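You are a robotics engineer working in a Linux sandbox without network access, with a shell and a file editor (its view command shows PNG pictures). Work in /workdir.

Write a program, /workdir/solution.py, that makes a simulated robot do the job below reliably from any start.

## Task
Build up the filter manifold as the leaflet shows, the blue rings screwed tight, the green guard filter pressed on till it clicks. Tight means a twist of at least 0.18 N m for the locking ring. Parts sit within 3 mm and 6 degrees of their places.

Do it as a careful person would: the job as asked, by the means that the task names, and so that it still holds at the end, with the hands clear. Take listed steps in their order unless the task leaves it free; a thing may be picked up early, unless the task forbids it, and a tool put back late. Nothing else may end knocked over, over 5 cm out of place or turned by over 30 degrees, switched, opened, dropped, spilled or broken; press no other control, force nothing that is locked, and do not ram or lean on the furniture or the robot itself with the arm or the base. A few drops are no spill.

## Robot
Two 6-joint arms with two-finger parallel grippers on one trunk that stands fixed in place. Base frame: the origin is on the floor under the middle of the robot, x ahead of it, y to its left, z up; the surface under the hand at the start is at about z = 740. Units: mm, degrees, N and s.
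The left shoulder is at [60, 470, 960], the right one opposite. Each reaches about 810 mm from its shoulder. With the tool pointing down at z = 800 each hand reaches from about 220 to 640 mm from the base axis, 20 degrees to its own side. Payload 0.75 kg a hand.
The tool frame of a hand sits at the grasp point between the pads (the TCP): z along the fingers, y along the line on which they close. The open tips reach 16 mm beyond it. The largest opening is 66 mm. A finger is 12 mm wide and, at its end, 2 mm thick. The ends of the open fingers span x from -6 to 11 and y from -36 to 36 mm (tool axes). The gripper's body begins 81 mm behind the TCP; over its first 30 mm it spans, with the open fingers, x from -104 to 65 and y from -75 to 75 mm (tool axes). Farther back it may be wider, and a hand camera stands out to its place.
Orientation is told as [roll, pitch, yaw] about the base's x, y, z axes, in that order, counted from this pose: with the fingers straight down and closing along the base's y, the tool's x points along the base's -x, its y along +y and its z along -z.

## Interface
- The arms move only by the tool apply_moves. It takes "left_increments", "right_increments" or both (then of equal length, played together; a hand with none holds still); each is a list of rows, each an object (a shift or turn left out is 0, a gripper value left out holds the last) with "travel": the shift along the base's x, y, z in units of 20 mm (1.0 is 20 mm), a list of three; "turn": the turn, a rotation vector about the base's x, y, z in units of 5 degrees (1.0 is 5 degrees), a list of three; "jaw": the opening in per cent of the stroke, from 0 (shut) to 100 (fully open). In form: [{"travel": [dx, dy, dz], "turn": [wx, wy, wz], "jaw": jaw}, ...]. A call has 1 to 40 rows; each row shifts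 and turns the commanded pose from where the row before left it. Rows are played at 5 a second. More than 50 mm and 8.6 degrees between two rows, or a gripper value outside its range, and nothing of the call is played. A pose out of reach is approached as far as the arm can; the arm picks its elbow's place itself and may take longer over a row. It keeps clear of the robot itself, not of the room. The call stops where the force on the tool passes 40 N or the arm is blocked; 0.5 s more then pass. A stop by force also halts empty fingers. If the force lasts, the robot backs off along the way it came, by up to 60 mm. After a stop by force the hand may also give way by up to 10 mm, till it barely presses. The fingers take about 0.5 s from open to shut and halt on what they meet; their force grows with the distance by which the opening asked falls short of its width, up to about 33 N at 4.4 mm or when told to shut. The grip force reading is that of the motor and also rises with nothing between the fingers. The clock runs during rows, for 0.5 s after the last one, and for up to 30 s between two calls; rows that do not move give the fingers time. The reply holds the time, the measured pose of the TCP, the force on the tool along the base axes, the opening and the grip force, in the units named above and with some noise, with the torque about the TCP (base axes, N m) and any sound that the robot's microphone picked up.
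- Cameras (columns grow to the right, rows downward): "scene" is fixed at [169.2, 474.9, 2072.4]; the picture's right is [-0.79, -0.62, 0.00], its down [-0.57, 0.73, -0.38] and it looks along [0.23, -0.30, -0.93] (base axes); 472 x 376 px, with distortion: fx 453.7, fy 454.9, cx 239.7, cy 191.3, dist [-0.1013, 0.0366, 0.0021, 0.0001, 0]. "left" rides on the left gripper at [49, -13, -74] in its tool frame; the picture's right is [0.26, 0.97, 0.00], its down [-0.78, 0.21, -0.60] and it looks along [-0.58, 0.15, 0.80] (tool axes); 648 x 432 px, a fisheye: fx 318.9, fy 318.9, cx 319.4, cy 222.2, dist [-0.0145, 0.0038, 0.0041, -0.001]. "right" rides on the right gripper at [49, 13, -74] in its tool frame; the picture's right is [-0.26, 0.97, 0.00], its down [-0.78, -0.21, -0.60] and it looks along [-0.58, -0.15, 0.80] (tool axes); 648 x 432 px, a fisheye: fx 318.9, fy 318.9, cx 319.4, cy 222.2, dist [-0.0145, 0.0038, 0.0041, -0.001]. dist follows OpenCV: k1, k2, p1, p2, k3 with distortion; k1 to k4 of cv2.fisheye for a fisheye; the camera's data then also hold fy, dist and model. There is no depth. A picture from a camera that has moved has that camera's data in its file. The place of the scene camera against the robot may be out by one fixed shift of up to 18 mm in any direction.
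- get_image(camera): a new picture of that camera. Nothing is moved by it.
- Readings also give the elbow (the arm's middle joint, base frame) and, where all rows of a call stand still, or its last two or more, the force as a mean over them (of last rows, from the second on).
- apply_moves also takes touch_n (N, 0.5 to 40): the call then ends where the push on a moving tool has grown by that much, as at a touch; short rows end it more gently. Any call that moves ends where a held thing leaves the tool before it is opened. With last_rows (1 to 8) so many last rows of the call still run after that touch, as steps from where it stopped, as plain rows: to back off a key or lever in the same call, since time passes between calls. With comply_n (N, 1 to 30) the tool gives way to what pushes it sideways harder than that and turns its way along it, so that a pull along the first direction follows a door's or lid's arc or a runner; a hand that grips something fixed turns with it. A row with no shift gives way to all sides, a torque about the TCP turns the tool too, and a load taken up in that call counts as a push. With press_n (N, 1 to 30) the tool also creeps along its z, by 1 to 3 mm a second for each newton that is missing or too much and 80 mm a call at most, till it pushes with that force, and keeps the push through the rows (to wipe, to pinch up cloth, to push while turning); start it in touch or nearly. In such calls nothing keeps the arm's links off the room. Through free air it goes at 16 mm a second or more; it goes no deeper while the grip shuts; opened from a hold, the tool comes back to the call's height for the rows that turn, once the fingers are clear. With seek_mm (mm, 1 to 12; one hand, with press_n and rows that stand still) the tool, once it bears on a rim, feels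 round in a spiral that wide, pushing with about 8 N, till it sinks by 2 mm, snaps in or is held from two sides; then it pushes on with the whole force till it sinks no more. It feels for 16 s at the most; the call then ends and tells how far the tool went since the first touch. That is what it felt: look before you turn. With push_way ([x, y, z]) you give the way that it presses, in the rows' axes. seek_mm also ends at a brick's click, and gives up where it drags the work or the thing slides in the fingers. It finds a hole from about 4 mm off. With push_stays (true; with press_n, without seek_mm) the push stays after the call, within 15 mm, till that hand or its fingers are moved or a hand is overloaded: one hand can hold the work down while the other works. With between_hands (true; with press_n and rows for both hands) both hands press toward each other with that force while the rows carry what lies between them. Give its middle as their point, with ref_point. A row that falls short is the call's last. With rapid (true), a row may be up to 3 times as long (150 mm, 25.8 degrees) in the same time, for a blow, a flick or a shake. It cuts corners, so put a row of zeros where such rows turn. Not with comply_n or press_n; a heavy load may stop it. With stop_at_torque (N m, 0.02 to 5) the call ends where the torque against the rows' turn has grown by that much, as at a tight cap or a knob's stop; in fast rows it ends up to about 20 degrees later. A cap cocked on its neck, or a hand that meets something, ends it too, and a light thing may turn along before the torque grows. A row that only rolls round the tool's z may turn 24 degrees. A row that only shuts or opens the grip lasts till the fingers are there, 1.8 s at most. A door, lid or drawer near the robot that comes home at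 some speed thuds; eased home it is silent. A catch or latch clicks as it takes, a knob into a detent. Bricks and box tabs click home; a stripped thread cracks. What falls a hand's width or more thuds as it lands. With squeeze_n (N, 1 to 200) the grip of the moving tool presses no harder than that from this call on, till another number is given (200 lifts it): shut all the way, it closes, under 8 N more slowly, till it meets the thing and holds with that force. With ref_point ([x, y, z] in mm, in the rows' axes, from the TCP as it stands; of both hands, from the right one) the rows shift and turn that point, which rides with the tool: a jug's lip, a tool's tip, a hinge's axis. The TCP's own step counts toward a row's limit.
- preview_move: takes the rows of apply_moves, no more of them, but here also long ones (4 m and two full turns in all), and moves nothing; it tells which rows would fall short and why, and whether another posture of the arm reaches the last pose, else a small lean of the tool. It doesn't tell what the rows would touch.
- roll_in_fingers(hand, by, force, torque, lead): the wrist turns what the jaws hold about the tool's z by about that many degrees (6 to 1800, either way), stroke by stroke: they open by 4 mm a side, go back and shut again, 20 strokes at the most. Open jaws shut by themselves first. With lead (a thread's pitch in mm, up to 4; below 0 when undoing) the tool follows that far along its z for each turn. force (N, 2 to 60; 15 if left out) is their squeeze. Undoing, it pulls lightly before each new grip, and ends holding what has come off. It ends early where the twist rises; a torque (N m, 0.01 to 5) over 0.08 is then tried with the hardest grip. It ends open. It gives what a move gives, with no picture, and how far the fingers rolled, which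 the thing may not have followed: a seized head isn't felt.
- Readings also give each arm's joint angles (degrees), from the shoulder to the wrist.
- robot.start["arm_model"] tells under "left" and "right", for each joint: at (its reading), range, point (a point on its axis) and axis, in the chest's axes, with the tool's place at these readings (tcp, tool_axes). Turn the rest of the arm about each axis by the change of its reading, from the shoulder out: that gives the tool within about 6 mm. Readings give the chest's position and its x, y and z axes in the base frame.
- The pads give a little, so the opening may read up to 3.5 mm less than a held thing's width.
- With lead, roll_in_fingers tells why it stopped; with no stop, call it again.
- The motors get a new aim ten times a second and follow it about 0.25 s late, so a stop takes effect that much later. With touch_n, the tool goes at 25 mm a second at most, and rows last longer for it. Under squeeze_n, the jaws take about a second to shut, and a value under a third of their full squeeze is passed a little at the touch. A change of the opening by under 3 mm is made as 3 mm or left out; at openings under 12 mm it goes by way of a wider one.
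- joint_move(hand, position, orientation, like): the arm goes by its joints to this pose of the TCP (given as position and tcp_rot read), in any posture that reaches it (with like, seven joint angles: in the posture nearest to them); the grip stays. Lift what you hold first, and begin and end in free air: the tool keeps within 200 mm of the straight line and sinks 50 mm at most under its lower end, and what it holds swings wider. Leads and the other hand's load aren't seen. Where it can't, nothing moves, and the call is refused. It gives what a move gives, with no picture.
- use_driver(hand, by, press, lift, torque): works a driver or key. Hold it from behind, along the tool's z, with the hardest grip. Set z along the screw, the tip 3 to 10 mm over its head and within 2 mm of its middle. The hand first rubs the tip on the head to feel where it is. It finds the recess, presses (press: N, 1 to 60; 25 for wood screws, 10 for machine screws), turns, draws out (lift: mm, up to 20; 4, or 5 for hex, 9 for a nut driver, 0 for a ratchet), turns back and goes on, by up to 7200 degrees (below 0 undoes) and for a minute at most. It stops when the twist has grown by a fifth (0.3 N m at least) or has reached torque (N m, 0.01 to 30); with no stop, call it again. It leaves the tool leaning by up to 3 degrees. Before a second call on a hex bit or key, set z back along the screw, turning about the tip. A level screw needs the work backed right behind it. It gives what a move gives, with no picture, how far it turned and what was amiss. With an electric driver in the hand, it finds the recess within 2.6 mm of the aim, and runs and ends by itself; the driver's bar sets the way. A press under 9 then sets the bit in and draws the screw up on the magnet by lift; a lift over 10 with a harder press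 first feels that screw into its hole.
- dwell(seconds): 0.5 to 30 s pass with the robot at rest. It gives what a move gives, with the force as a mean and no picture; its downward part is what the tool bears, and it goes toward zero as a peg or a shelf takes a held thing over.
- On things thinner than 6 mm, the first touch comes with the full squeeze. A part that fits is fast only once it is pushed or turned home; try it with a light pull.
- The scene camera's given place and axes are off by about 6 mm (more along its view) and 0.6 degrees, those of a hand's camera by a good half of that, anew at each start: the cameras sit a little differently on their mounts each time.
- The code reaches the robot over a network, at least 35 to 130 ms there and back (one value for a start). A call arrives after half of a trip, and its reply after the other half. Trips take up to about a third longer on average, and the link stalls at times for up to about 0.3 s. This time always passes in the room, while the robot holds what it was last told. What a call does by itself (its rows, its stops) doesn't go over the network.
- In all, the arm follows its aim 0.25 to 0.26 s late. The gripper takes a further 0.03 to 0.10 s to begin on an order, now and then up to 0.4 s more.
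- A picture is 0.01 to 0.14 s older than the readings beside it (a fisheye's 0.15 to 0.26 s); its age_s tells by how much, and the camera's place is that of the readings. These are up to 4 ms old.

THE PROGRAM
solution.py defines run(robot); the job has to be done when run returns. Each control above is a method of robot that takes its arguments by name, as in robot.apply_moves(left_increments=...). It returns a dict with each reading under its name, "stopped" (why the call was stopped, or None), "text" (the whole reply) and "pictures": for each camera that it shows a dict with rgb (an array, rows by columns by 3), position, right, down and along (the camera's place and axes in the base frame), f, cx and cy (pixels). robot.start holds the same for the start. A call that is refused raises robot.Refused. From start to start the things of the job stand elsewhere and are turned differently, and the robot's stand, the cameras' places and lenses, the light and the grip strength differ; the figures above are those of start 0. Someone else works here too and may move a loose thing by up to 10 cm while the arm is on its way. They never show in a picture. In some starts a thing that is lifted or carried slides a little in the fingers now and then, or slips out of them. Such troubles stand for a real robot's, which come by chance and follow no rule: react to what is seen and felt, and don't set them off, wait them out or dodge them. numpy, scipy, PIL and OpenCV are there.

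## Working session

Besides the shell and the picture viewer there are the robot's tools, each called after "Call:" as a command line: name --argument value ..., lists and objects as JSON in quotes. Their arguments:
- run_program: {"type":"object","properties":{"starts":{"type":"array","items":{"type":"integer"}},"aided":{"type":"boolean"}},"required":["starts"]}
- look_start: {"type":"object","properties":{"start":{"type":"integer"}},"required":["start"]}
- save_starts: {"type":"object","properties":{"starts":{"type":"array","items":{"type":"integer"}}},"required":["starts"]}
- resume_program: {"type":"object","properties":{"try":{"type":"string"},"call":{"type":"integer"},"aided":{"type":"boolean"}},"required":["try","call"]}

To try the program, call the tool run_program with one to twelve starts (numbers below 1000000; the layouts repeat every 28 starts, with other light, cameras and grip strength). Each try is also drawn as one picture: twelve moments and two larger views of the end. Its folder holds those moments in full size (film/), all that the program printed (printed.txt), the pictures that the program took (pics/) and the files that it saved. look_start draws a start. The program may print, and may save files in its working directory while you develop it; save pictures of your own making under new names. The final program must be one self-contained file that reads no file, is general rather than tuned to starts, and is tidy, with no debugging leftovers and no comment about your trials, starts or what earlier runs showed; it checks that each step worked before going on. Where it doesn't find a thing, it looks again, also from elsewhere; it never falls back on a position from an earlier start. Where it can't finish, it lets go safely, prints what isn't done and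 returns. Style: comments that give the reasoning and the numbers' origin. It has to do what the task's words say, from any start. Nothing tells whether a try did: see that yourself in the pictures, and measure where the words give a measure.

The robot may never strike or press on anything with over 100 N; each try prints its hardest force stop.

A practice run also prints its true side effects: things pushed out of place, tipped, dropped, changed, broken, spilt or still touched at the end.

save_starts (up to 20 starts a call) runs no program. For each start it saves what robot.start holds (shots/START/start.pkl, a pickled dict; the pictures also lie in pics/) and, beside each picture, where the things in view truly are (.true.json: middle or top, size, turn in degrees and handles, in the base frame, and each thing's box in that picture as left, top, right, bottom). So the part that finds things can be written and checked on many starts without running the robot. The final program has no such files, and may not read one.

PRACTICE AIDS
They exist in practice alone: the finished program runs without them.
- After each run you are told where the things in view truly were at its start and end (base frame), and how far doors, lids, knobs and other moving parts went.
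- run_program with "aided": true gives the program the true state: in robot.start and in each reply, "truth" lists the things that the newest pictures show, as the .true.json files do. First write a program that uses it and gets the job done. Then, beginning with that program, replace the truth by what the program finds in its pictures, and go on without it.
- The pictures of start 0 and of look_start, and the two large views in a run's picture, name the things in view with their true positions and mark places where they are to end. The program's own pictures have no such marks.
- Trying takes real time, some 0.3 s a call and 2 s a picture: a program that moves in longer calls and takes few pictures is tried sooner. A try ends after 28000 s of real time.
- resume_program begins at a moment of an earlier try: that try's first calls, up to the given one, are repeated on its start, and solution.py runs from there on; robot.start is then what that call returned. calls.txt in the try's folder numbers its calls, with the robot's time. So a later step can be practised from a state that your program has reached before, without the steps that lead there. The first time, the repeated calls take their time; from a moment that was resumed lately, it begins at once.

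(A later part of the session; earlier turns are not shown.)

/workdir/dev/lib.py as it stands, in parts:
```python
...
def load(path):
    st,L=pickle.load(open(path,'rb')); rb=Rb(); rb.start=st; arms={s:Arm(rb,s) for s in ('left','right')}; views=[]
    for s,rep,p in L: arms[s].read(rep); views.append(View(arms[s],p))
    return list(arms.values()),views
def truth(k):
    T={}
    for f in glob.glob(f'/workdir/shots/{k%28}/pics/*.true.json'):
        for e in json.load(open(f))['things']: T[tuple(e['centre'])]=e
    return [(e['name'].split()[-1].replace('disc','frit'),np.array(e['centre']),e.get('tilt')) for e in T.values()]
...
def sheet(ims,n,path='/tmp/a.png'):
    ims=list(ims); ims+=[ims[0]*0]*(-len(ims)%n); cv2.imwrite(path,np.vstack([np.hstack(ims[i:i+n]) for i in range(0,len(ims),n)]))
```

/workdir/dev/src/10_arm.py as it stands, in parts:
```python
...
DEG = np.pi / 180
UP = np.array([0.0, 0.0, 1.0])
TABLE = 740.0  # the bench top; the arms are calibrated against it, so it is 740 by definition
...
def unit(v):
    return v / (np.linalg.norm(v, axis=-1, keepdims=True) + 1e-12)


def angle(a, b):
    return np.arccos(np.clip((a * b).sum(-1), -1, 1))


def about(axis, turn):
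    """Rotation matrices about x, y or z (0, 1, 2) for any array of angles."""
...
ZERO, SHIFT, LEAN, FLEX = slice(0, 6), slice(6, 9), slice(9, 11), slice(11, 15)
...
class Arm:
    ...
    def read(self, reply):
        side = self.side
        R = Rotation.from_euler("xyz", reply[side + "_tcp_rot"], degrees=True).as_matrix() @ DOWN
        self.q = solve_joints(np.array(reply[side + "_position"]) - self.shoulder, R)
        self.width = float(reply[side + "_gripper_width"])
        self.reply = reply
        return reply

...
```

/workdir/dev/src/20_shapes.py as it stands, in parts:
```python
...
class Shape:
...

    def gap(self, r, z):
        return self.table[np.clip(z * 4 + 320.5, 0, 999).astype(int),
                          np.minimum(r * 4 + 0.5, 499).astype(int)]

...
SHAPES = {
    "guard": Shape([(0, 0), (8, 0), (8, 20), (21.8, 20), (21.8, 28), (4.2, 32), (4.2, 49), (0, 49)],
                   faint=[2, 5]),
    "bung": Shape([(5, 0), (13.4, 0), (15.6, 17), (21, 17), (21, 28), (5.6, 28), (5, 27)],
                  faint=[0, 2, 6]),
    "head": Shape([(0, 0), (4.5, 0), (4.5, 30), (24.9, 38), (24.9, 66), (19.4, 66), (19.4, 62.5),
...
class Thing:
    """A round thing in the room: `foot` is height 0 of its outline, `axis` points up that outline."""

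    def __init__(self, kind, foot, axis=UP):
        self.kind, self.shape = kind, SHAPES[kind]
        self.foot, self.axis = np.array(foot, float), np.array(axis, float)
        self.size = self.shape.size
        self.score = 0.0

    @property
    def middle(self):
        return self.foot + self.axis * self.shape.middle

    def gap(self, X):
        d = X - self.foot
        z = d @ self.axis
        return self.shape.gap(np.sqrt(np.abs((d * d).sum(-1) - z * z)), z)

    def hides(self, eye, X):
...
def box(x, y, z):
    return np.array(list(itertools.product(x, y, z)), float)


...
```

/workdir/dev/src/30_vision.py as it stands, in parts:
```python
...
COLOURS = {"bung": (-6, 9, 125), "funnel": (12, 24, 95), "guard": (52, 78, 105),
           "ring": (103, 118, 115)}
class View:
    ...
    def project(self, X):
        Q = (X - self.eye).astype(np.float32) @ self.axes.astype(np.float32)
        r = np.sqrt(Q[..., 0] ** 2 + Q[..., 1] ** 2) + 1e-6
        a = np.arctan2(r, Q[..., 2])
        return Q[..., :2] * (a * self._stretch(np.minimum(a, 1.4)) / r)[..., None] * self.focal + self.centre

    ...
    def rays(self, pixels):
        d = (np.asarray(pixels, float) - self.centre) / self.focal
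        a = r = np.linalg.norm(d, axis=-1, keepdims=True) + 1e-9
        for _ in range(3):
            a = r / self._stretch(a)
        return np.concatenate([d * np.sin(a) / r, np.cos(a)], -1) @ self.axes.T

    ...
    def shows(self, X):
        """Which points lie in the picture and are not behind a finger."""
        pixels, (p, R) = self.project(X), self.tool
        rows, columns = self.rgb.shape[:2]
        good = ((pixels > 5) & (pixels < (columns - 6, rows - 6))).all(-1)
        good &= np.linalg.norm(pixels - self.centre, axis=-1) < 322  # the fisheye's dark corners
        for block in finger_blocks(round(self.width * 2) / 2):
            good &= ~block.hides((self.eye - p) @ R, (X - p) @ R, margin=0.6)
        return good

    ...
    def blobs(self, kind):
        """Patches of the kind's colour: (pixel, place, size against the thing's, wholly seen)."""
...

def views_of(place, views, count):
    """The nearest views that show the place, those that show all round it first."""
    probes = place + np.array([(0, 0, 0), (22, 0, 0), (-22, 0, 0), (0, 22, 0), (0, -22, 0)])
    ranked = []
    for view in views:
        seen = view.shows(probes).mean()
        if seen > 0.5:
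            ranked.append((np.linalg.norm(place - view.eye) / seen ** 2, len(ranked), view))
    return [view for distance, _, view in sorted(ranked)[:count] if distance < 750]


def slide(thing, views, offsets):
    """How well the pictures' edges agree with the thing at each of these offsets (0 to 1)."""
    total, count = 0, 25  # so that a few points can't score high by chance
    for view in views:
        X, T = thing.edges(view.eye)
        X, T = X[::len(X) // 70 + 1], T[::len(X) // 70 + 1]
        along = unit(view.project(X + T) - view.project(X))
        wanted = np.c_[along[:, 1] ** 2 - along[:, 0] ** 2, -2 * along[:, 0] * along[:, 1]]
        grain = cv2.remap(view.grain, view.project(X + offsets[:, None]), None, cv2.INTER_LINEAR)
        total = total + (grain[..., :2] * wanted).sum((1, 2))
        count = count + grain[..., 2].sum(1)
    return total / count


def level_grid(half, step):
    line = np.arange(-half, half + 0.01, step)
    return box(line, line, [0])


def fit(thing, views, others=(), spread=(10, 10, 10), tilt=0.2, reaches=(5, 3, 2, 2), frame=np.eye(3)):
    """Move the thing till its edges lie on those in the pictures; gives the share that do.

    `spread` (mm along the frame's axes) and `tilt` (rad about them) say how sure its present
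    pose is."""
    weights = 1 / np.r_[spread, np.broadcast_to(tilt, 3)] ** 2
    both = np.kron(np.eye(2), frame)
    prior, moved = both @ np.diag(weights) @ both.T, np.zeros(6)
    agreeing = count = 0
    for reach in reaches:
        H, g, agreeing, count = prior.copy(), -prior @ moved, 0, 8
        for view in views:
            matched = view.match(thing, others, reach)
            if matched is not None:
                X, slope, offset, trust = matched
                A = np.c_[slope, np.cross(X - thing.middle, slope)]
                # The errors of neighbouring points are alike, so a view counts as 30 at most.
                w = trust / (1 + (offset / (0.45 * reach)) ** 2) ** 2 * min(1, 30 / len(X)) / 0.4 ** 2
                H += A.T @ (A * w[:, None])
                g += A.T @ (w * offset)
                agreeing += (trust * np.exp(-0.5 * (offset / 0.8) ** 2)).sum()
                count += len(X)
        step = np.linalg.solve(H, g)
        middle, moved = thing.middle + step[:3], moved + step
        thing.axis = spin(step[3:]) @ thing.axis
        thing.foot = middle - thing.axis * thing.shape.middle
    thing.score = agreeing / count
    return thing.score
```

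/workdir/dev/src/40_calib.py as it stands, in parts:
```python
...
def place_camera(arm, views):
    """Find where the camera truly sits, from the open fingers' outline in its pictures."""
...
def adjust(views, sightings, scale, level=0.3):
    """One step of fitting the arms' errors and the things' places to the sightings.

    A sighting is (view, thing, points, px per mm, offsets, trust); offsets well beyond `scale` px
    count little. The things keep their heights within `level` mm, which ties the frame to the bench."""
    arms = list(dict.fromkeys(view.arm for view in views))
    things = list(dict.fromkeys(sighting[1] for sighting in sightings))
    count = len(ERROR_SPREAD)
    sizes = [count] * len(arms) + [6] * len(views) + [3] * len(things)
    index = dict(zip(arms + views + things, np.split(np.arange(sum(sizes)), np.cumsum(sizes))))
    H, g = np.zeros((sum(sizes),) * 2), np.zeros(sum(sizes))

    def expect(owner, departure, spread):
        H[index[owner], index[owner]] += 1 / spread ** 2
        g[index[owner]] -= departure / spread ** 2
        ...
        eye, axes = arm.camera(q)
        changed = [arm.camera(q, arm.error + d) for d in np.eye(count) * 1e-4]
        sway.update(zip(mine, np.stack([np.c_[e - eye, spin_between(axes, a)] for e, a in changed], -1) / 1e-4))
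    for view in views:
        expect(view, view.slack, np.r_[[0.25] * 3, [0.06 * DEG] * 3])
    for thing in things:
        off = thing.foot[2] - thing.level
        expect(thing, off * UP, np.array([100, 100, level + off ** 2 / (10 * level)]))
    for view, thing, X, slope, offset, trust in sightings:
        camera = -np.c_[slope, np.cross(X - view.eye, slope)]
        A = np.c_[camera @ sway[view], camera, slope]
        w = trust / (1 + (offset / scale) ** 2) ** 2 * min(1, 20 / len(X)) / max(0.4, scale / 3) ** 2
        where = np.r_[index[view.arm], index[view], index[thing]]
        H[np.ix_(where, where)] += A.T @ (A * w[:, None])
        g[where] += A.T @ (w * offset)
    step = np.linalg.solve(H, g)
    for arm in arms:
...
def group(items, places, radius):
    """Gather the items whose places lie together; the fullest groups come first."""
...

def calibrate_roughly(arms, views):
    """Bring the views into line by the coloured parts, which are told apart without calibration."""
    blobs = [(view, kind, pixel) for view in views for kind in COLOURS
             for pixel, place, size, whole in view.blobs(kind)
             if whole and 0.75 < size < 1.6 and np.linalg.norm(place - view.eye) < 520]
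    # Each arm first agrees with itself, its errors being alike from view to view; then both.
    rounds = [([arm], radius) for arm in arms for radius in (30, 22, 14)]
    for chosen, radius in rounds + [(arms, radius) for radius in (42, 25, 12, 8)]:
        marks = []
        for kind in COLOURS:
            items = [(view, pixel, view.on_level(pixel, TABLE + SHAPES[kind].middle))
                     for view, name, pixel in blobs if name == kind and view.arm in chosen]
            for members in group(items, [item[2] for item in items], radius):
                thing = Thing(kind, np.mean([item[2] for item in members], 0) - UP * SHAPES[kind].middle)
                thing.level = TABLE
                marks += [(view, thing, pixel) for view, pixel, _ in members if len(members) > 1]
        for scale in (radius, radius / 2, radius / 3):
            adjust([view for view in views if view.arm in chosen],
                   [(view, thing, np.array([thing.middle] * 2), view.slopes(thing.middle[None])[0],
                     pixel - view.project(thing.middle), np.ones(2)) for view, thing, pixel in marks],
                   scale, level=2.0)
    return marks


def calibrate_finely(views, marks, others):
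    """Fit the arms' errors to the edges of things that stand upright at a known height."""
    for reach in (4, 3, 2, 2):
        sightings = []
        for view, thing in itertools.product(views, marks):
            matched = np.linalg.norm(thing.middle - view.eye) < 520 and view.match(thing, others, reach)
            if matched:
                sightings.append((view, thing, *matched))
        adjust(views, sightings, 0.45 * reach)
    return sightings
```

View /tmp/a.png

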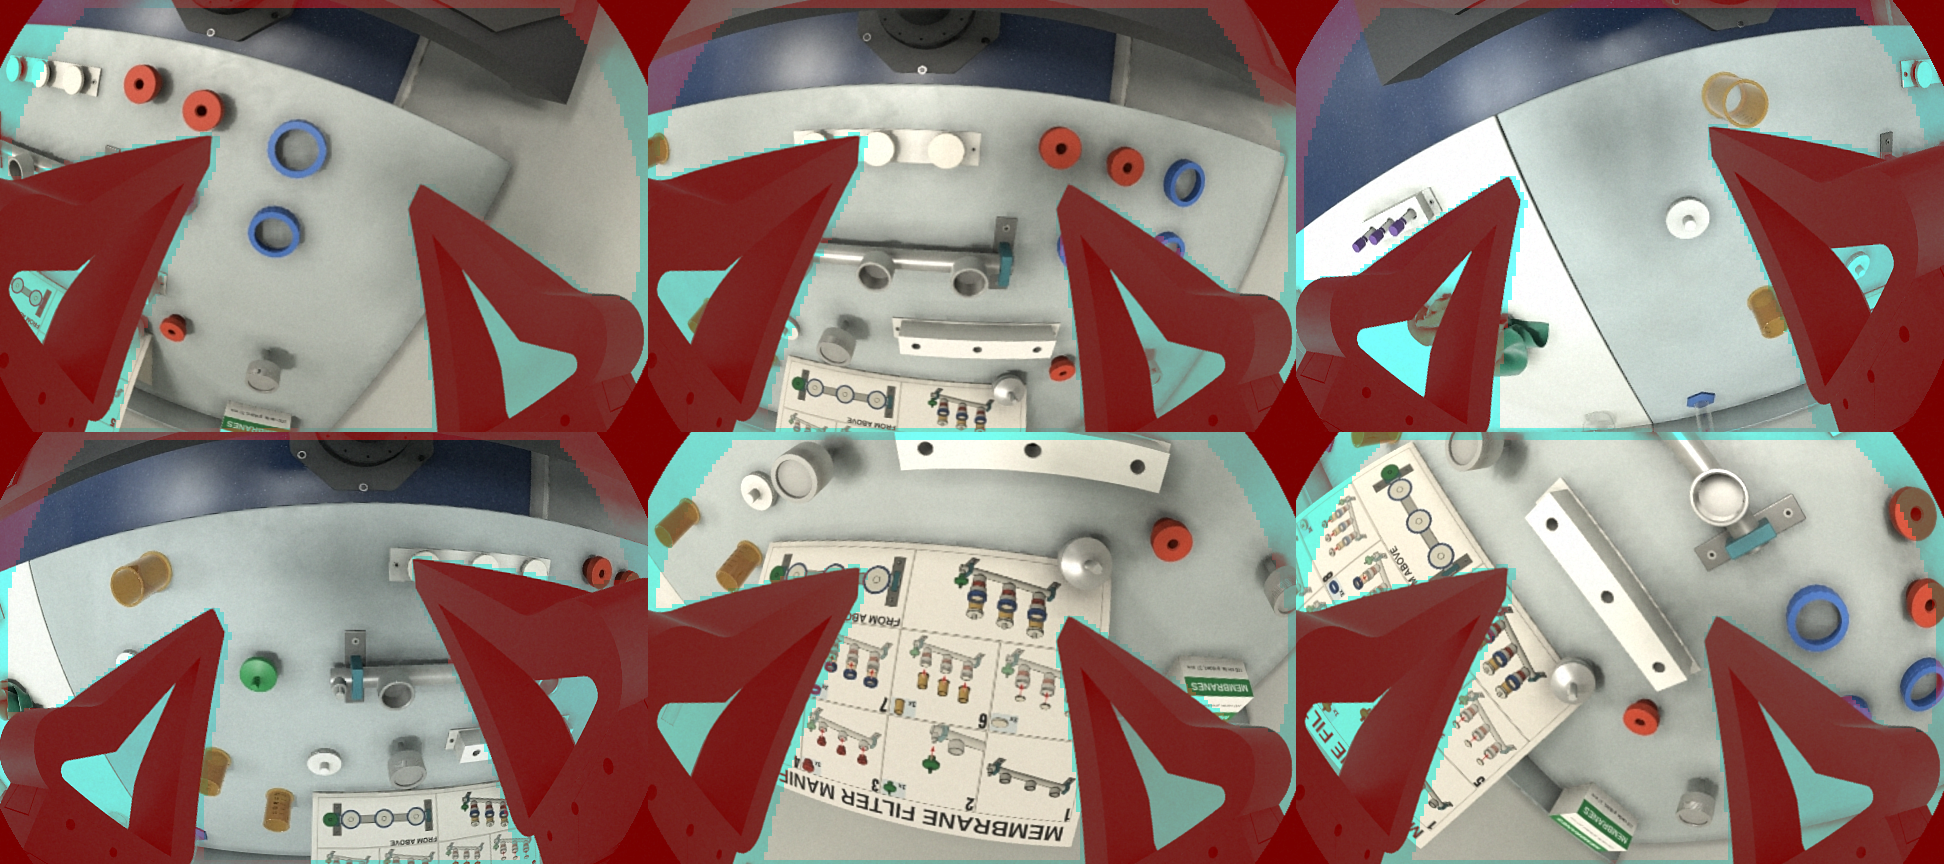

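```bash
cd /workdir; python3 - <<'E'
import re
p='dev/src/30_vision.py'; s=open(p).read()
s=s.replace("axis=-1) < 322","axis=-1) < 338")
open(p,'w').write(s)
p='dev/src/40_calib.py'; s=open(p).read()
s=s.replace('''    A sighting is (view, thing, points, px per mm, offsets, trust); offsets well beyond `scale` px
    count little. The things keep their heights within `level` mm, which ties the frame to the bench."""''','''    A sighting is (view, owner, points, px per mm, offsets, trust), the points being those of a
    thing or on another view's sight lines; offsets well beyond `scale` px count little. The things
    keep their heights within `level` mm, which ties the frame to the bench."""''')
s=s.replace("things = list(dict.fromkeys(sighting[1] for sighting in sightings))","things = list(dict.fromkeys(s[1] for s in sightings if isinstance(s[1], Thing)))")
a=s.index("    for view, thing, X, slope, offset, trust in sightings:"); b=s.index("    step = np.linalg.solve(H, g)\n    for arm")
s=s[:a]+'''    for view, owner, X, slope, offset, trust in sightings:
        A = np.zeros((len(X), len(g)))
        for mover, sign in ((view, -1), (owner, 1)):
            if isinstance(mover, View):
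                A[:, index[mover]] = sign * np.c_[slope, np.cross(X - mover.eye, slope)]
                A[:, index[mover.arm]] += A[:, index[mover]] @ sway[mover]
            else:
                A[:, index[mover]] = slope
        w = trust / (1 + (offset / scale) ** 2) ** 2 * min(1, 20 / len(X)) / max(0.4, scale / 3) ** 2
        H += A.T @ (A * w[:, None])
        g += A.T @ (w * offset)
'''+s[b:]
a=s.index("def calibrate_roughly")
s=s[:a]+'''def common_spots(views):
    """Pixels of the same spots (print, screws, corners) in two views, for all pairs of views."""
    sift, found, pairs = cv2.SIFT_create(700, contrastThreshold=0.025), [], []
    for view in views:
        points, marks = sift.detectAndCompute(cv2.cvtColor(view.rgb, cv2.COLOR_RGB2GRAY),
                                              cv2.erode(view.free, np.ones((7, 7))))
        if len(points) > 10:
            # This detector reports its points a quarter of a pixel too far right and down.
            found.append((view, np.array([point.pt for point in points]) - 0.25, unit(np.sqrt(marks))))
    for (first, pixels1, marks1), (second, pixels2, marks2) in itertools.combinations(found, 2):
        unlike = 1 - marks1 @ marks2.T
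        best, (least, runner_up) = unlike.argmin(1), np.partition(unlike, 1, axis=1)[:, :2].T
        good = (least < 0.65 * runner_up) & (unlike.argmin(0)[best] == np.arange(len(best)))
        if good.sum() >= 4:
            pairs.append((first, second, pixels1[good], pixels2[best[good]]))
    return pairs


def crossings(pairs):
    """Where the sight lines of common spots pass each other, as sightings."""
    sightings = []
    for first, second, pixels1, pixels2 in pairs:
        a, b, base = first.rays(pixels1), second.rays(pixels2), second.eye - first.eye
        normal = np.cross(a, b)
        square = (normal ** 2).sum(1) + 1e-9
        far1, far2 = (np.cross(base, b) * normal).sum(1) / square, (np.cross(base, a) * normal).sum(1) / square
        good = (np.minimum(far1, far2) > 80) & (np.maximum(far1, far2) < 700) & (square > 0.15 ** 2)
        if good.any():
            slope = (unit(normal) * first.focal[0] / np.hypot(far1, far2)[:, None])[good]
            sightings.append((first, second, (first.eye + a * far1[:, None])[good], slope, -slope @ base,
                              np.ones(good.sum())))
    return sightings


'''+s[a:]
s=s.replace("def calibrate_roughly(arms, views):","def calibrate_roughly(arms, views, pairs):")
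s=s.replace("np.ones(2)) for view, thing, pixel in marks],","""np.ones(2)) for view, thing, pixel in marks]
                   + crossings([pair for pair in pairs if pair[0].arm in chosen and pair[1].arm in chosen]),""")
s=s.replace("for radius in (42, 25, 12, 8)]","for radius in (42, 25, 12, 8, 6)]")
s=s.replace("def calibrate_finely(views, marks, others):","def calibrate_finely(views, pairs, marks, others):").replace("adjust(views, sightings, 0.45 * reach)","adjust(views, sightings + crossings(pairs), 0.45 * reach)")
open(p,'w').write(s)
E
cat > /tmp/m.py <<'E'
exec(open('/workdir/dev/lib.py').read())
for k in (0,31,41,35):
    t=time.time(); arms,views=load(f'runs/011_start{k}/log.pkl')
    for a in arms: place_camera(a,[v for v in views if v.arm is a])
    pairs=common_spots(views); print('pairs',len(pairs),time.time()-t)
    marks=calibrate_roughly(arms,views,pairs); print(len(marks),time.time()-t, np.median([np.linalg.norm(p-v.project(th.middle)) for v,th,p in marks]))
    C=crossings(pairs); off=np.concatenate([c[4] for c in C]); x=np.concatenate([c[4] for c in C if c[0].arm is not c[1].arm]); print(len(off),(abs(off)<1).sum(),np.median(abs(off[abs(off)<2])),'cross',len(x),(abs(x)<1).sum())
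    for a in arms: print(a.error[:6]/DEG,a.error[SHIFT],a.error[LEAN]/DEG,a.error[FLEX]/DEG)
    T=truth(k); o=[]
    for th in dict.fromkeys(m[1] for m in marks):
        e=min(T,key=lambda e:np.linalg.norm(e[1]-th.middle))
        if e[0]==th.kind: o.append(str((th.middle-e[1]).round(1)))
    print(*o)
    X=np.vstack([c[2][abs(c[4])<.8] for c in C]); im=np.full((520,1500,3),255,np.uint8)
    for p in X:
        cv2.circle(im,(int(700-p[1]),int(1000-p[0])*2//3),1,(0,0,255) if p[2]>760 else (255,0,0),-1); cv2.circle(im,(int(p[0]+500),int(1250-p[2])),1,(0,120,0),-1)
    cv2.imwrite(f'/tmp/s{k}.png',im[:,100:])
sheet([cv2.imread(f'/tmp/s{k}.png') for k in (0,31,41)],1)
E
python3 /tmp/m.py
```

```text
pairs 190 3.154325485229492
49 6.282755613327026 0.5751278552304467
3180 2059 0.17914249068754043 cross 1722 1111
[-1.41 -0.48  0.02  1.65 -1.12 -0.76] [-0.48  1.96 -3.18] [-0.25  0.32] [ 0.01  0.03 -0.12  0.01]
[-1.62 -1.72 -0.26  3.56  3.37 -0.67] [ 0.47 -1.97 -2.76] [0.16 0.52] [ 0.1   0.07  0.02 -0.16]
[-0.9 -2.1  4.2] [ 3.3 -4.9  1.2] [ 1.5 -7.1  4.7] [-2.7 -6.7 -0.6] [-5.  -3.4 -0.5] [-6.6 -5.8  1. ] [ 4.1 -5.6  0.1] [ 0.9 -3.7 -1.3]
pairs 186 3.712324380874634
31 6.654296398162842 0.5367741081597676
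3397 2198 0.1823636918341802 cross 1843 1116
[ 0.34 -0.57  0.44 -2.35 -0.13  3.03] [-0.09  0.48 -1.37] [-0.12  0.07] [ 0.02 -0.01  0.04  0.12]
[-0.95 -0.35 -0.09  1.79  2.28 -0.75] [ 0.09 -0.49 -0.27] [0.33 0.24] [0.02 0.05 0.36 0.11]
[-1.7 -4.   2.2] [-5.4 -2.9 -0.8] [-7.9 -2.   1.6] [-3.  -3.6 -1.9]
pairs 189 4.313855409622192
36 8.448561429977417 0.5734930943623435
3492 2034 0.178886939446201 cross 1818 936
[ 1.67  0.26 -0.2  -4.55  0.26 -2.07] [ 0.22  1.71 -0.75] [-0.82  0.05] [0.02 0.02 0.17 0.14]
[-0.23 -0.28 -0.13  1.54 -0.72  2.33] [-0.23 -1.72 -2.1 ] [-0.04 -0.06] [ 0.02  0.02  0.02 -0.12]
[ 0.9 -0.7  1.7] [ 0.2 -3.5  3.1] [-0.9  0.5  2.2] [ 1.8  1.3 -0.9] [3.  1.4 0.1] [ 3.3 -0.8 -0.2] [  5.4 131.6  -1.9] [ 0.2 -1.1  0.3]
pairs 188 4.834443807601929
39 7.317410707473755 0.36746402711580284
3057 1917 0.18257198861580337 cross 1560 975
[ 0.92  0.37  0.23 -3.05 -0.41 -0.23] [0.2  0.83 0.04] [-0.28 -0.41] [ 0.    0.06 -0.08 -0.05]
[ 0.4  -0.32  0.17 -0.57 -0.81 -1.77] [-0.21 -0.84  0.48] [ 0.13 -0.08] [0.02 0.09 0.19 0.18]
[-1.5 -2.3  2.2] [-1.6  1.2  2.1] [-0.6 -1.7  3.6] [ 0.4 -0.3 -0.6] [-1.2 -0.9 -0.5] [-0.6 -2.2  0.9] [-2.2 -2.4 -2.1]
```

View /tmp/a.png

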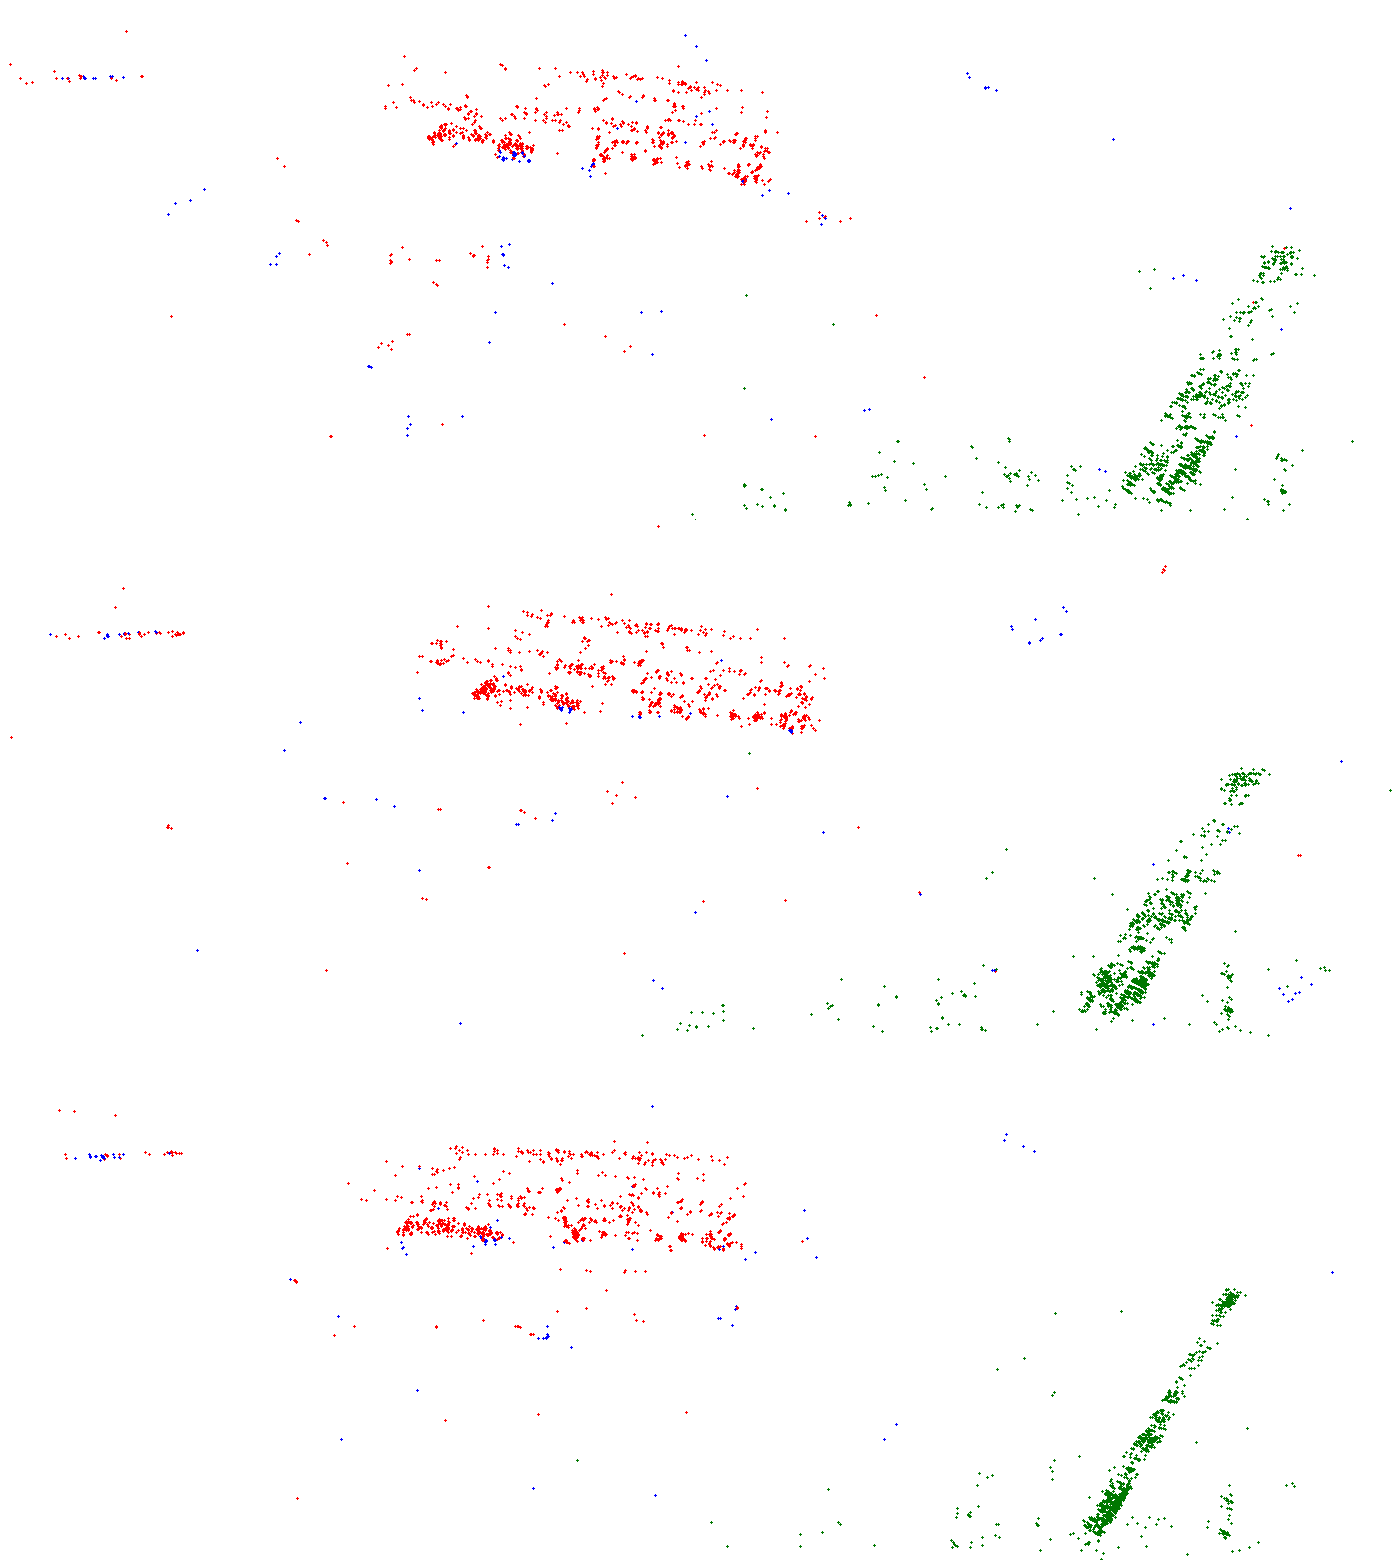

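```bash
cd /workdir; python3 - <<'E'
p='dev/src/30_vision.py'; s=open(p).read()
a=s.index("def views_of"); b=s.index("def slide")
s=s[:a]+'''def views_of(places, views, count):
    """For each place the nearest views that show it, those that show all round it first."""
    probes = np.array(places)[:, None] + [(0, 0, 0), (22, 0, 0), (-22, 0, 0), (0, 22, 0), (0, -22, 0)]
    far = np.array([np.linalg.norm(probes[:, 0] - view.eye, axis=1)
                    / (view.shows(probes).mean(1) + 0.01) ** 2 for view in views]).T
    return [[views[i] for i in row.argsort()[:count] if row[i] < 750] for row in far]


'''+s[b:]
open(p,'w').write(s)
p='dev/src/20_shapes.py'; s=open(p).read()
s=s.replace('''    def gap(self, r, z):''','''        # It can rest on each side of its hull: (tilt of the axis, height of the middle).
        hull = ConvexHull(np.vstack([self.outline, self.outline * (-1, 1)]) - (0, self.middle))
        self.rests = sorted((np.arccos(-nz), -d) for (nr, nz, d), ends in zip(hull.equations, hull.simplices)
                            if nr > -1e-6 and np.linalg.norm(np.diff(hull.points[ends], axis=0)) > 7)

    def poses(self, step=22.5 * DEG):
        """(axis, height of the middle) of the ways it may lie on a level top."""
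        return [(about(2, heading) @ about(1, tilt) @ UP, height) for tilt, height in self.rests
                for heading in (np.arange(0, 6.28, step) if np.sin(tilt) > 0.1 else [0])]

    def gap(self, r, z):''',1).replace("5)) / 4\n\n        # It can","5)) / 4\n        # It can")
s=s.replace('''    @property
    def middle(self):''','''    @classmethod
    def around(cls, kind, middle, axis=UP):
        return cls(kind, middle - axis * SHAPES[kind].middle, axis)

    @property
    def middle(self):''')
open(p,'w').write(s)
E
cat > dev/src/45_find.py <<'E'
# ----------------------------------------------------------------------------- finding things

CELL = 45.0


def candidates(kind, poses, places, seen_by, half, keep):
    """The best matches of the kind in these poses (axis, height) within `half` mm of the places."""
    grid, found = level_grid(half, 2.5), []
    for place, views in zip(places, seen_by):
        for axis, height in poses if views else ():
            thing = Thing.around(kind, np.r_[place[:2], TABLE + height], axis)
            scores = slide(thing, views, grid)
            thing.foot += grid[scores.argmax()]
            thing.score = scores.max()
            found.append(thing)
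    found.sort(key=lambda thing: -thing.score)
    best = []
    for thing in found:
        if len(best) < keep and not any(np.linalg.norm(thing.middle - other.middle) < 8
                                        and thing.axis @ other.axis > 0.85 for other in best):
            best.append(thing)
    return best


def busy_cells(views):
    """Squares of the bench that show edges, with the views that show them best."""
    cells = box(np.arange(215, 850, CELL), np.arange(-630, 640, CELL), [TABLE + 20])
    grid, busy = level_grid(CELL / 2 + 10, 3), []
    for cell, seen_by in zip(cells, views_of(cells, views, 4)):
        edges = [np.linalg.norm(cv2.remap(view.grain, view.project(cell + grid)[None], None,
                                          cv2.INTER_NEAREST)[0, :, :2], axis=1).mean() for view in seen_by]
        if edges and np.mean(edges) > 0.09:
            busy.append((cell, seen_by))
    return [cell for cell, _ in busy], [seen_by for _, seen_by in busy]
E
cat > /tmp/m.py <<'E'
exec(open('/workdir/dev/lib.py').read())
for k,s in SHAPES.items(): print(k,[(round(a/DEG),round(h,1)) for a,h in s.rests])
for k in (41,31):
    t=time.time(); arms,views=load(f'runs/011_start{k}/log.pkl')
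    for a in arms: place_camera(a,[v for v in views if v.arm is a])
    pairs=common_spots(views); marks=calibrate_roughly(arms,views,pairs); T=truth(k)
    cells,seen=busy_cells(views); print(len(cells),time.time()-t)
    def rep(L,tilt=.01,sp=(10,10,3)):
        o=[]
        for th in L:
            s0=th.score; fit(th,views_of([th.middle],views,4)[0],spread=sp,tilt=tilt); e=min(T,key=lambda e:np.linalg.norm(e[1]-th.middle))
            o.append(f"({s0:.2f} {th.score:.2f} {th.middle.round().astype(int)} {round(angle(th.axis,UP)/DEG)} {e[0] if np.linalg.norm(e[1]-th.middle)<12 else ''})")
        print(L[0].kind,round(time.time()-t),*o)
    for kind,h in (('cup',0),('nipple',0),('hole',0),('lid',0),('frit',14),('head',0)):
        rep(candidates(kind,[(UP,h+SHAPES[kind].middle)],cells,seen,CELL/2,7))
    rep(candidates('head',SHAPES['head'].poses(),cells,[s[:3] for s in seen],CELL/2,14),.3,(10,10,10))
    for kind in COLOURS:
        P=[b[1] for v in views for b in v.blobs(kind) if .5<b[2]<1.9]; P=[np.median(g,0) for g in group(P,P,25) if len(g)>1]
        for p in P: rep(candidates(kind,SHAPES[kind].poses(),[p],views_of([p],views,4),12,2),.3)
E
python3 /tmp/m.py
```

```text
guard [(0, np.float64(24.5)), (55, np.float64(20.5)), (90, np.float64(21.8)), (130, np.float64(19.0)), (180, np.float64(24.5))]
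bung [(0, np.float64(14.0)), (66, np.float64(17.9)), (90, np.float64(21.0)), (180, np.float64(14.0))]
head [(0, np.float64(33.0)), (62, np.float64(19.6)), (90, np.float64(24.9)), (180, np.float64(33.0))]
frit [(0, np.float64(3.0)), (180, np.float64(3.0))]
funnel [(0, np.float64(31.0)), (93, np.float64(22.8)), (180, np.float64(31.0))]
ring [(0, np.float64(8.5)), (90, np.float64(29.1)), (180, np.float64(8.5))]
lid [(0, np.float64(12.5)), (90, np.float64(25.0)), (143, np.float64(14.0)), (180, np.float64(12.5))]
cup [(0, np.float64(11.1)), (90, np.float64(19.2)), (180, np.float64(11.1))]
nipple [(0, np.float64(13.8)), (90, np.float64(8.0)), (104, np.float64(8.1)), (180, np.float64(13.8))]
hole [(0, np.float64(0.1)), (180, np.float64(0.1))]
416 7.747619867324829
cup 10 (0.55 0.71 [440 144 789] 0 ) (0.53 0.72 [440  43 789] 0 ) (0.48 0.64 [441 -57 790] 1 ) (0.45 0.46 [ 305 -325  790] 0 ) (0.45 0.40 [ 598 -307  790] 1 ) (0.41 0.22 [418 368 790] 0 ) (0.38 0.42 [ 696 -217  790] 1 )
nipple 12 (0.34 0.43 [724 120 785] 0 ) (0.34 0.58 [ 441 -117  784] 0 ) (0.27 0.44 [735 150 783] 0 ) (0.23 0.35 [716 168 782] 0 ) (0.22 0.41 [423 180 783] 0 ) (0.21 0.41 [699 -95 784] 1 ) (0.20 0.50 [835 433 784] 0 )
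hole 13 (0.59 0.81 [570 164 774] 0 ) (0.56 0.81 [569 246 773] 0 ) (0.50 0.78 [570  82 774] 0 ) (0.32 0.46 [709 103 777] 0 ) (0.31 0.46 [720 153 778] 0 ) (0.30 0.49 [ 433 -208  777] 0 ) (0.28 0.46 [733 120 777] 0 )
lid 17 (0.70 0.81 [ 600 -137  750] 0 lid) (0.70 0.79 [ 431 -392  752] 0 lid) (0.63 0.78 [ 422 -296  752] 0 lid) (0.50 0.33 [422 407 754] 0 ) (0.47 0.34 [310 310 752] 0 bung) (0.47 0.37 [418 272 753] 0 ring) (0.46 0.40 [325 411 754] 1 )
frit 19 (0.60 0.66 [316  42 756] 0 frit) (0.57 0.67 [315 112 756] 0 frit) (0.53 0.44 [415 277 757] 0 ring) (0.53 0.39 [421 408 758] 1 ) (0.49 0.32 [312 300 754] 0 bung) (0.49 0.27 [302 222 757] 0 bung) (0.47 0.29 [643 305 758] 1 bung)
head 23 (0.51 0.72 [572 -27 772] 0 head) (0.50 0.69 [639 455 770] 1 head) (0.36 0.29 [ 598 -305  773] 0 funnel) (0.35 0.21 [417 366 772] 1 ) (0.34 0.27 [415 255 772] 1 ) (0.33 0.40 [846 527 773] 1 ) (0.32 0.33 [ 305 -322  773] 0 funnel)
head 127 (0.52 0.69 [639 455 770] 1 head) (0.50 0.72 [572 -27 772] 0 head) (0.49 0.37 [216 258 765] 89 ) (0.49 0.31 [418 292 759] 61 ) (0.47 0.40 [323 401 771] 178 ) (0.44 0.38 [421 407 771] 178 ) (0.43 0.32 [415 270 773] 179 ) (0.42 0.33 [407 292 759] 60 ) (0.42 0.28 [413 254 773] 1 ) (0.39 0.34 [312 308 773] 178 ) (0.39 0.48 [217  58 763] 89 ) (0.38 0.33 [ 437 -205  773] 177 ) (0.38 0.24 [ 417 -308  759] 61 ) (0.38 0.51 [217  81 766] 90 )
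bung 128 (0.74 0.85 [638 305 751] 1 bung) (0.49 0.36 [642 310 753] 177 bung)
bung 128 (0.76 0.82 [301 225 753] 1 bung) (0.54 0.42 [303 232 753] 176 bung)
bung 129 (0.77 0.85 [312 303 753] 0 bung) (0.54 0.37 [314 310 754] 178 bung)
funnel 129 (0.71 0.77 [ 601 -306  769] 0 funnel) (0.41 0.35 [ 598 -304  769] 179 funnel)
funnel 129 (0.71 0.75 [ 695 -216  769] 0 funnel) (0.42 0.42 [ 696 -218  769] 175 funnel)
funnel 129 (0.71 0.73 [ 306 -323  770] 0 funnel) (0.44 0.47 [ 304 -326  771] 179 funnel)
guard 130 (0.65 0.76 [ 433 -207  763] 1 ) (0.56 0.68 [ 433 -207  762] 179 )
guard 130 (0.22 0.36 [ 712 -124  764] 125 ) (0.21 0.35 [ 711 -130  765] 94 )
ring 131 (0.81 0.84 [424 410 747] 0 ) (0.68 0.46 [424 410 749] 177 )
ring 131 (0.78 0.83 [419 278 748] 1 ring) (0.60 0.40 [419 279 750] 175 ring)
ring 132 (0.78 0.85 [324 405 748] 0 ) (0.65 0.46 [324 406 748] 177 )
ring 132 (0.28 0.35 [ 850 -430  746] 3 ) (0.27 0.38 [ 851 -432  744] 177 )
387 9.654294729232788
cup 14 (0.59 0.65 [433 -57 790] 1 ) (0.58 0.73 [435 141 788] 0 ) (0.55 0.67 [435  42 790] 1 ) (0.46 0.44 [569 -28 791] 1 ) (0.43 0.36 [ 368 -298  792] 1 ) (0.43 0.33 [ 549 -242  790] 1 ) (0.39 0.30 [ 596 -148  791] 0 )
nipple 16 (0.38 0.61 [ 433 -117  783] 1 ) (0.30 0.51 [734  75 782] 0 ) (0.26 0.36 [ 702 -172  782] 0 ) (0.26 0.37 [ 704 -117  786] 0 ) (0.26 0.54 [733  45 784] 0 ) (0.22 0.30 [ 693 -208  784] 0 ) (0.21 0.44 [713 -62 785] 1 )
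hole 18 (0.54 0.73 [565 160 774] 0 ) (0.54 0.81 [566 243 773] 0 ) (0.52 0.73 [564  79 775] 0 ) (0.35 0.42 [ 442 -320  777] 0 ) (0.35 0.39 [475 111 776] 0 ) (0.26 0.37 [ 428 -184  774] 0 ) (0.26 0.33 [532 421 777] 0 )
lid 21 (0.70 0.78 [ 429 -186  752] 0 lid) (0.66 0.81 [ 323 -393  752] 1 lid) (0.52 0.41 [673 337 753] 1 ) (0.50 0.30 [540 433 752] 0 bung) (0.48 0.39 [347 397 753] 0 ring) (0.47 0.35 [433 543 754] 0 ring) (0.46 0.31 [ 327 -384  752] 1 lid)
frit 24 (0.69 0.60 [309 112 756] 0 frit) (0.59 0.66 [310  52 755] 1 frit) (0.53 0.63 [309 -27 756] 0 frit) (0.53 0.38 [663 337 756] 0 ) (0.52 0.31 [ 331 -388  757] 1 lid) (0.51 0.35 [323 269 758] 0 bung) (0.51 0.35 [348 396 756] 1 )
head 29 (0.59 0.64 [394  90 772] 1 head) (0.57 0.68 [566 -29 772] 1 head) (0.33 0.25 [ 367 -294  772] 0 funnel) (0.33 0.23 [ 545 -243  773] 0 funnel) (0.31 0.28 [ 591 -153  772] 1 funnel) (0.30 0.46 [848 526 774] 1 ) (0.25 0.23 [333 403 771] 1 )
head 114 (0.56 0.63 [394  90 772] 1 head) (0.52 0.69 [566 -29 772] 1 head) (0.47 0.74 [513 265 758] 62 head) (0.45 0.33 [ 443 -318  773] 178 ) (0.44 0.38 [348 397 770] 179 ) (0.44 0.33 [658 337 773] 179 ) (0.44 0.32 [ 428 -180  774] 178 ) (0.42 0.30 [679 330 759] 61 ) (0.42 0.41 [212 -24 763] 88 ) (0.42 0.32 [427 538 773] 179 ) (0.40 0.37 [212 292 765] 90 ) (0.39 0.25 [ 327 -383  772] 176 ) (0.39 0.35 [441 558 758] 61 ) (0.38 0.31 [681 339 758] 62 )
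bung 114 (0.71 0.80 [324 274 751] 1 bung) (0.50 0.42 [327 279 754] 178 bung)
bung 115 (0.68 0.68 [478 111 753] 1 ) (0.40 0.39 [483 108 755] 177 )
bung 115 (0.77 0.85 [539 433 752] 0 bung) (0.56 0.48 [543 436 755] 64 bung)
funnel 115 (0.74 0.75 [ 594 -148  770] 0 funnel) (0.39 0.38 [ 594 -150  769] 176 funnel)
funnel 115 (0.77 0.78 [ 547 -241  771] 0 funnel) (0.44 0.36 [ 546 -243  770] 177 funnel)
funnel 115 (0.75 0.73 [ 369 -297  771] 1 funnel) (0.46 0.39 [ 369 -300  769] 178 funnel)
guard 115 (0.69 0.75 [ 441 -322  764] 2 ) (0.58 0.65 [ 441 -322  763] 178 )
guard 116 (0.23 0.30 [ 711 -212  763] 93 ) (0.21 0.27 [ 713 -204  760] 129 )
ring 116 (0.80 0.83 [667 335 747] 0 ) (0.67 0.46 [667 335 748] 177 )
ring 116 (0.76 0.82 [351 401 747] 1 ring) (0.67 0.44 [351 400 748] 177 ring)
ring 116 (0.73 0.80 [432 548 747] 0 ring) (0.62 0.47 [434 551 746] 176 ring)
ring 116 (0.35 0.31 [ 837 -437  746] 3 ) (0.34 0.37 [ 839 -437  743] 177 )
```

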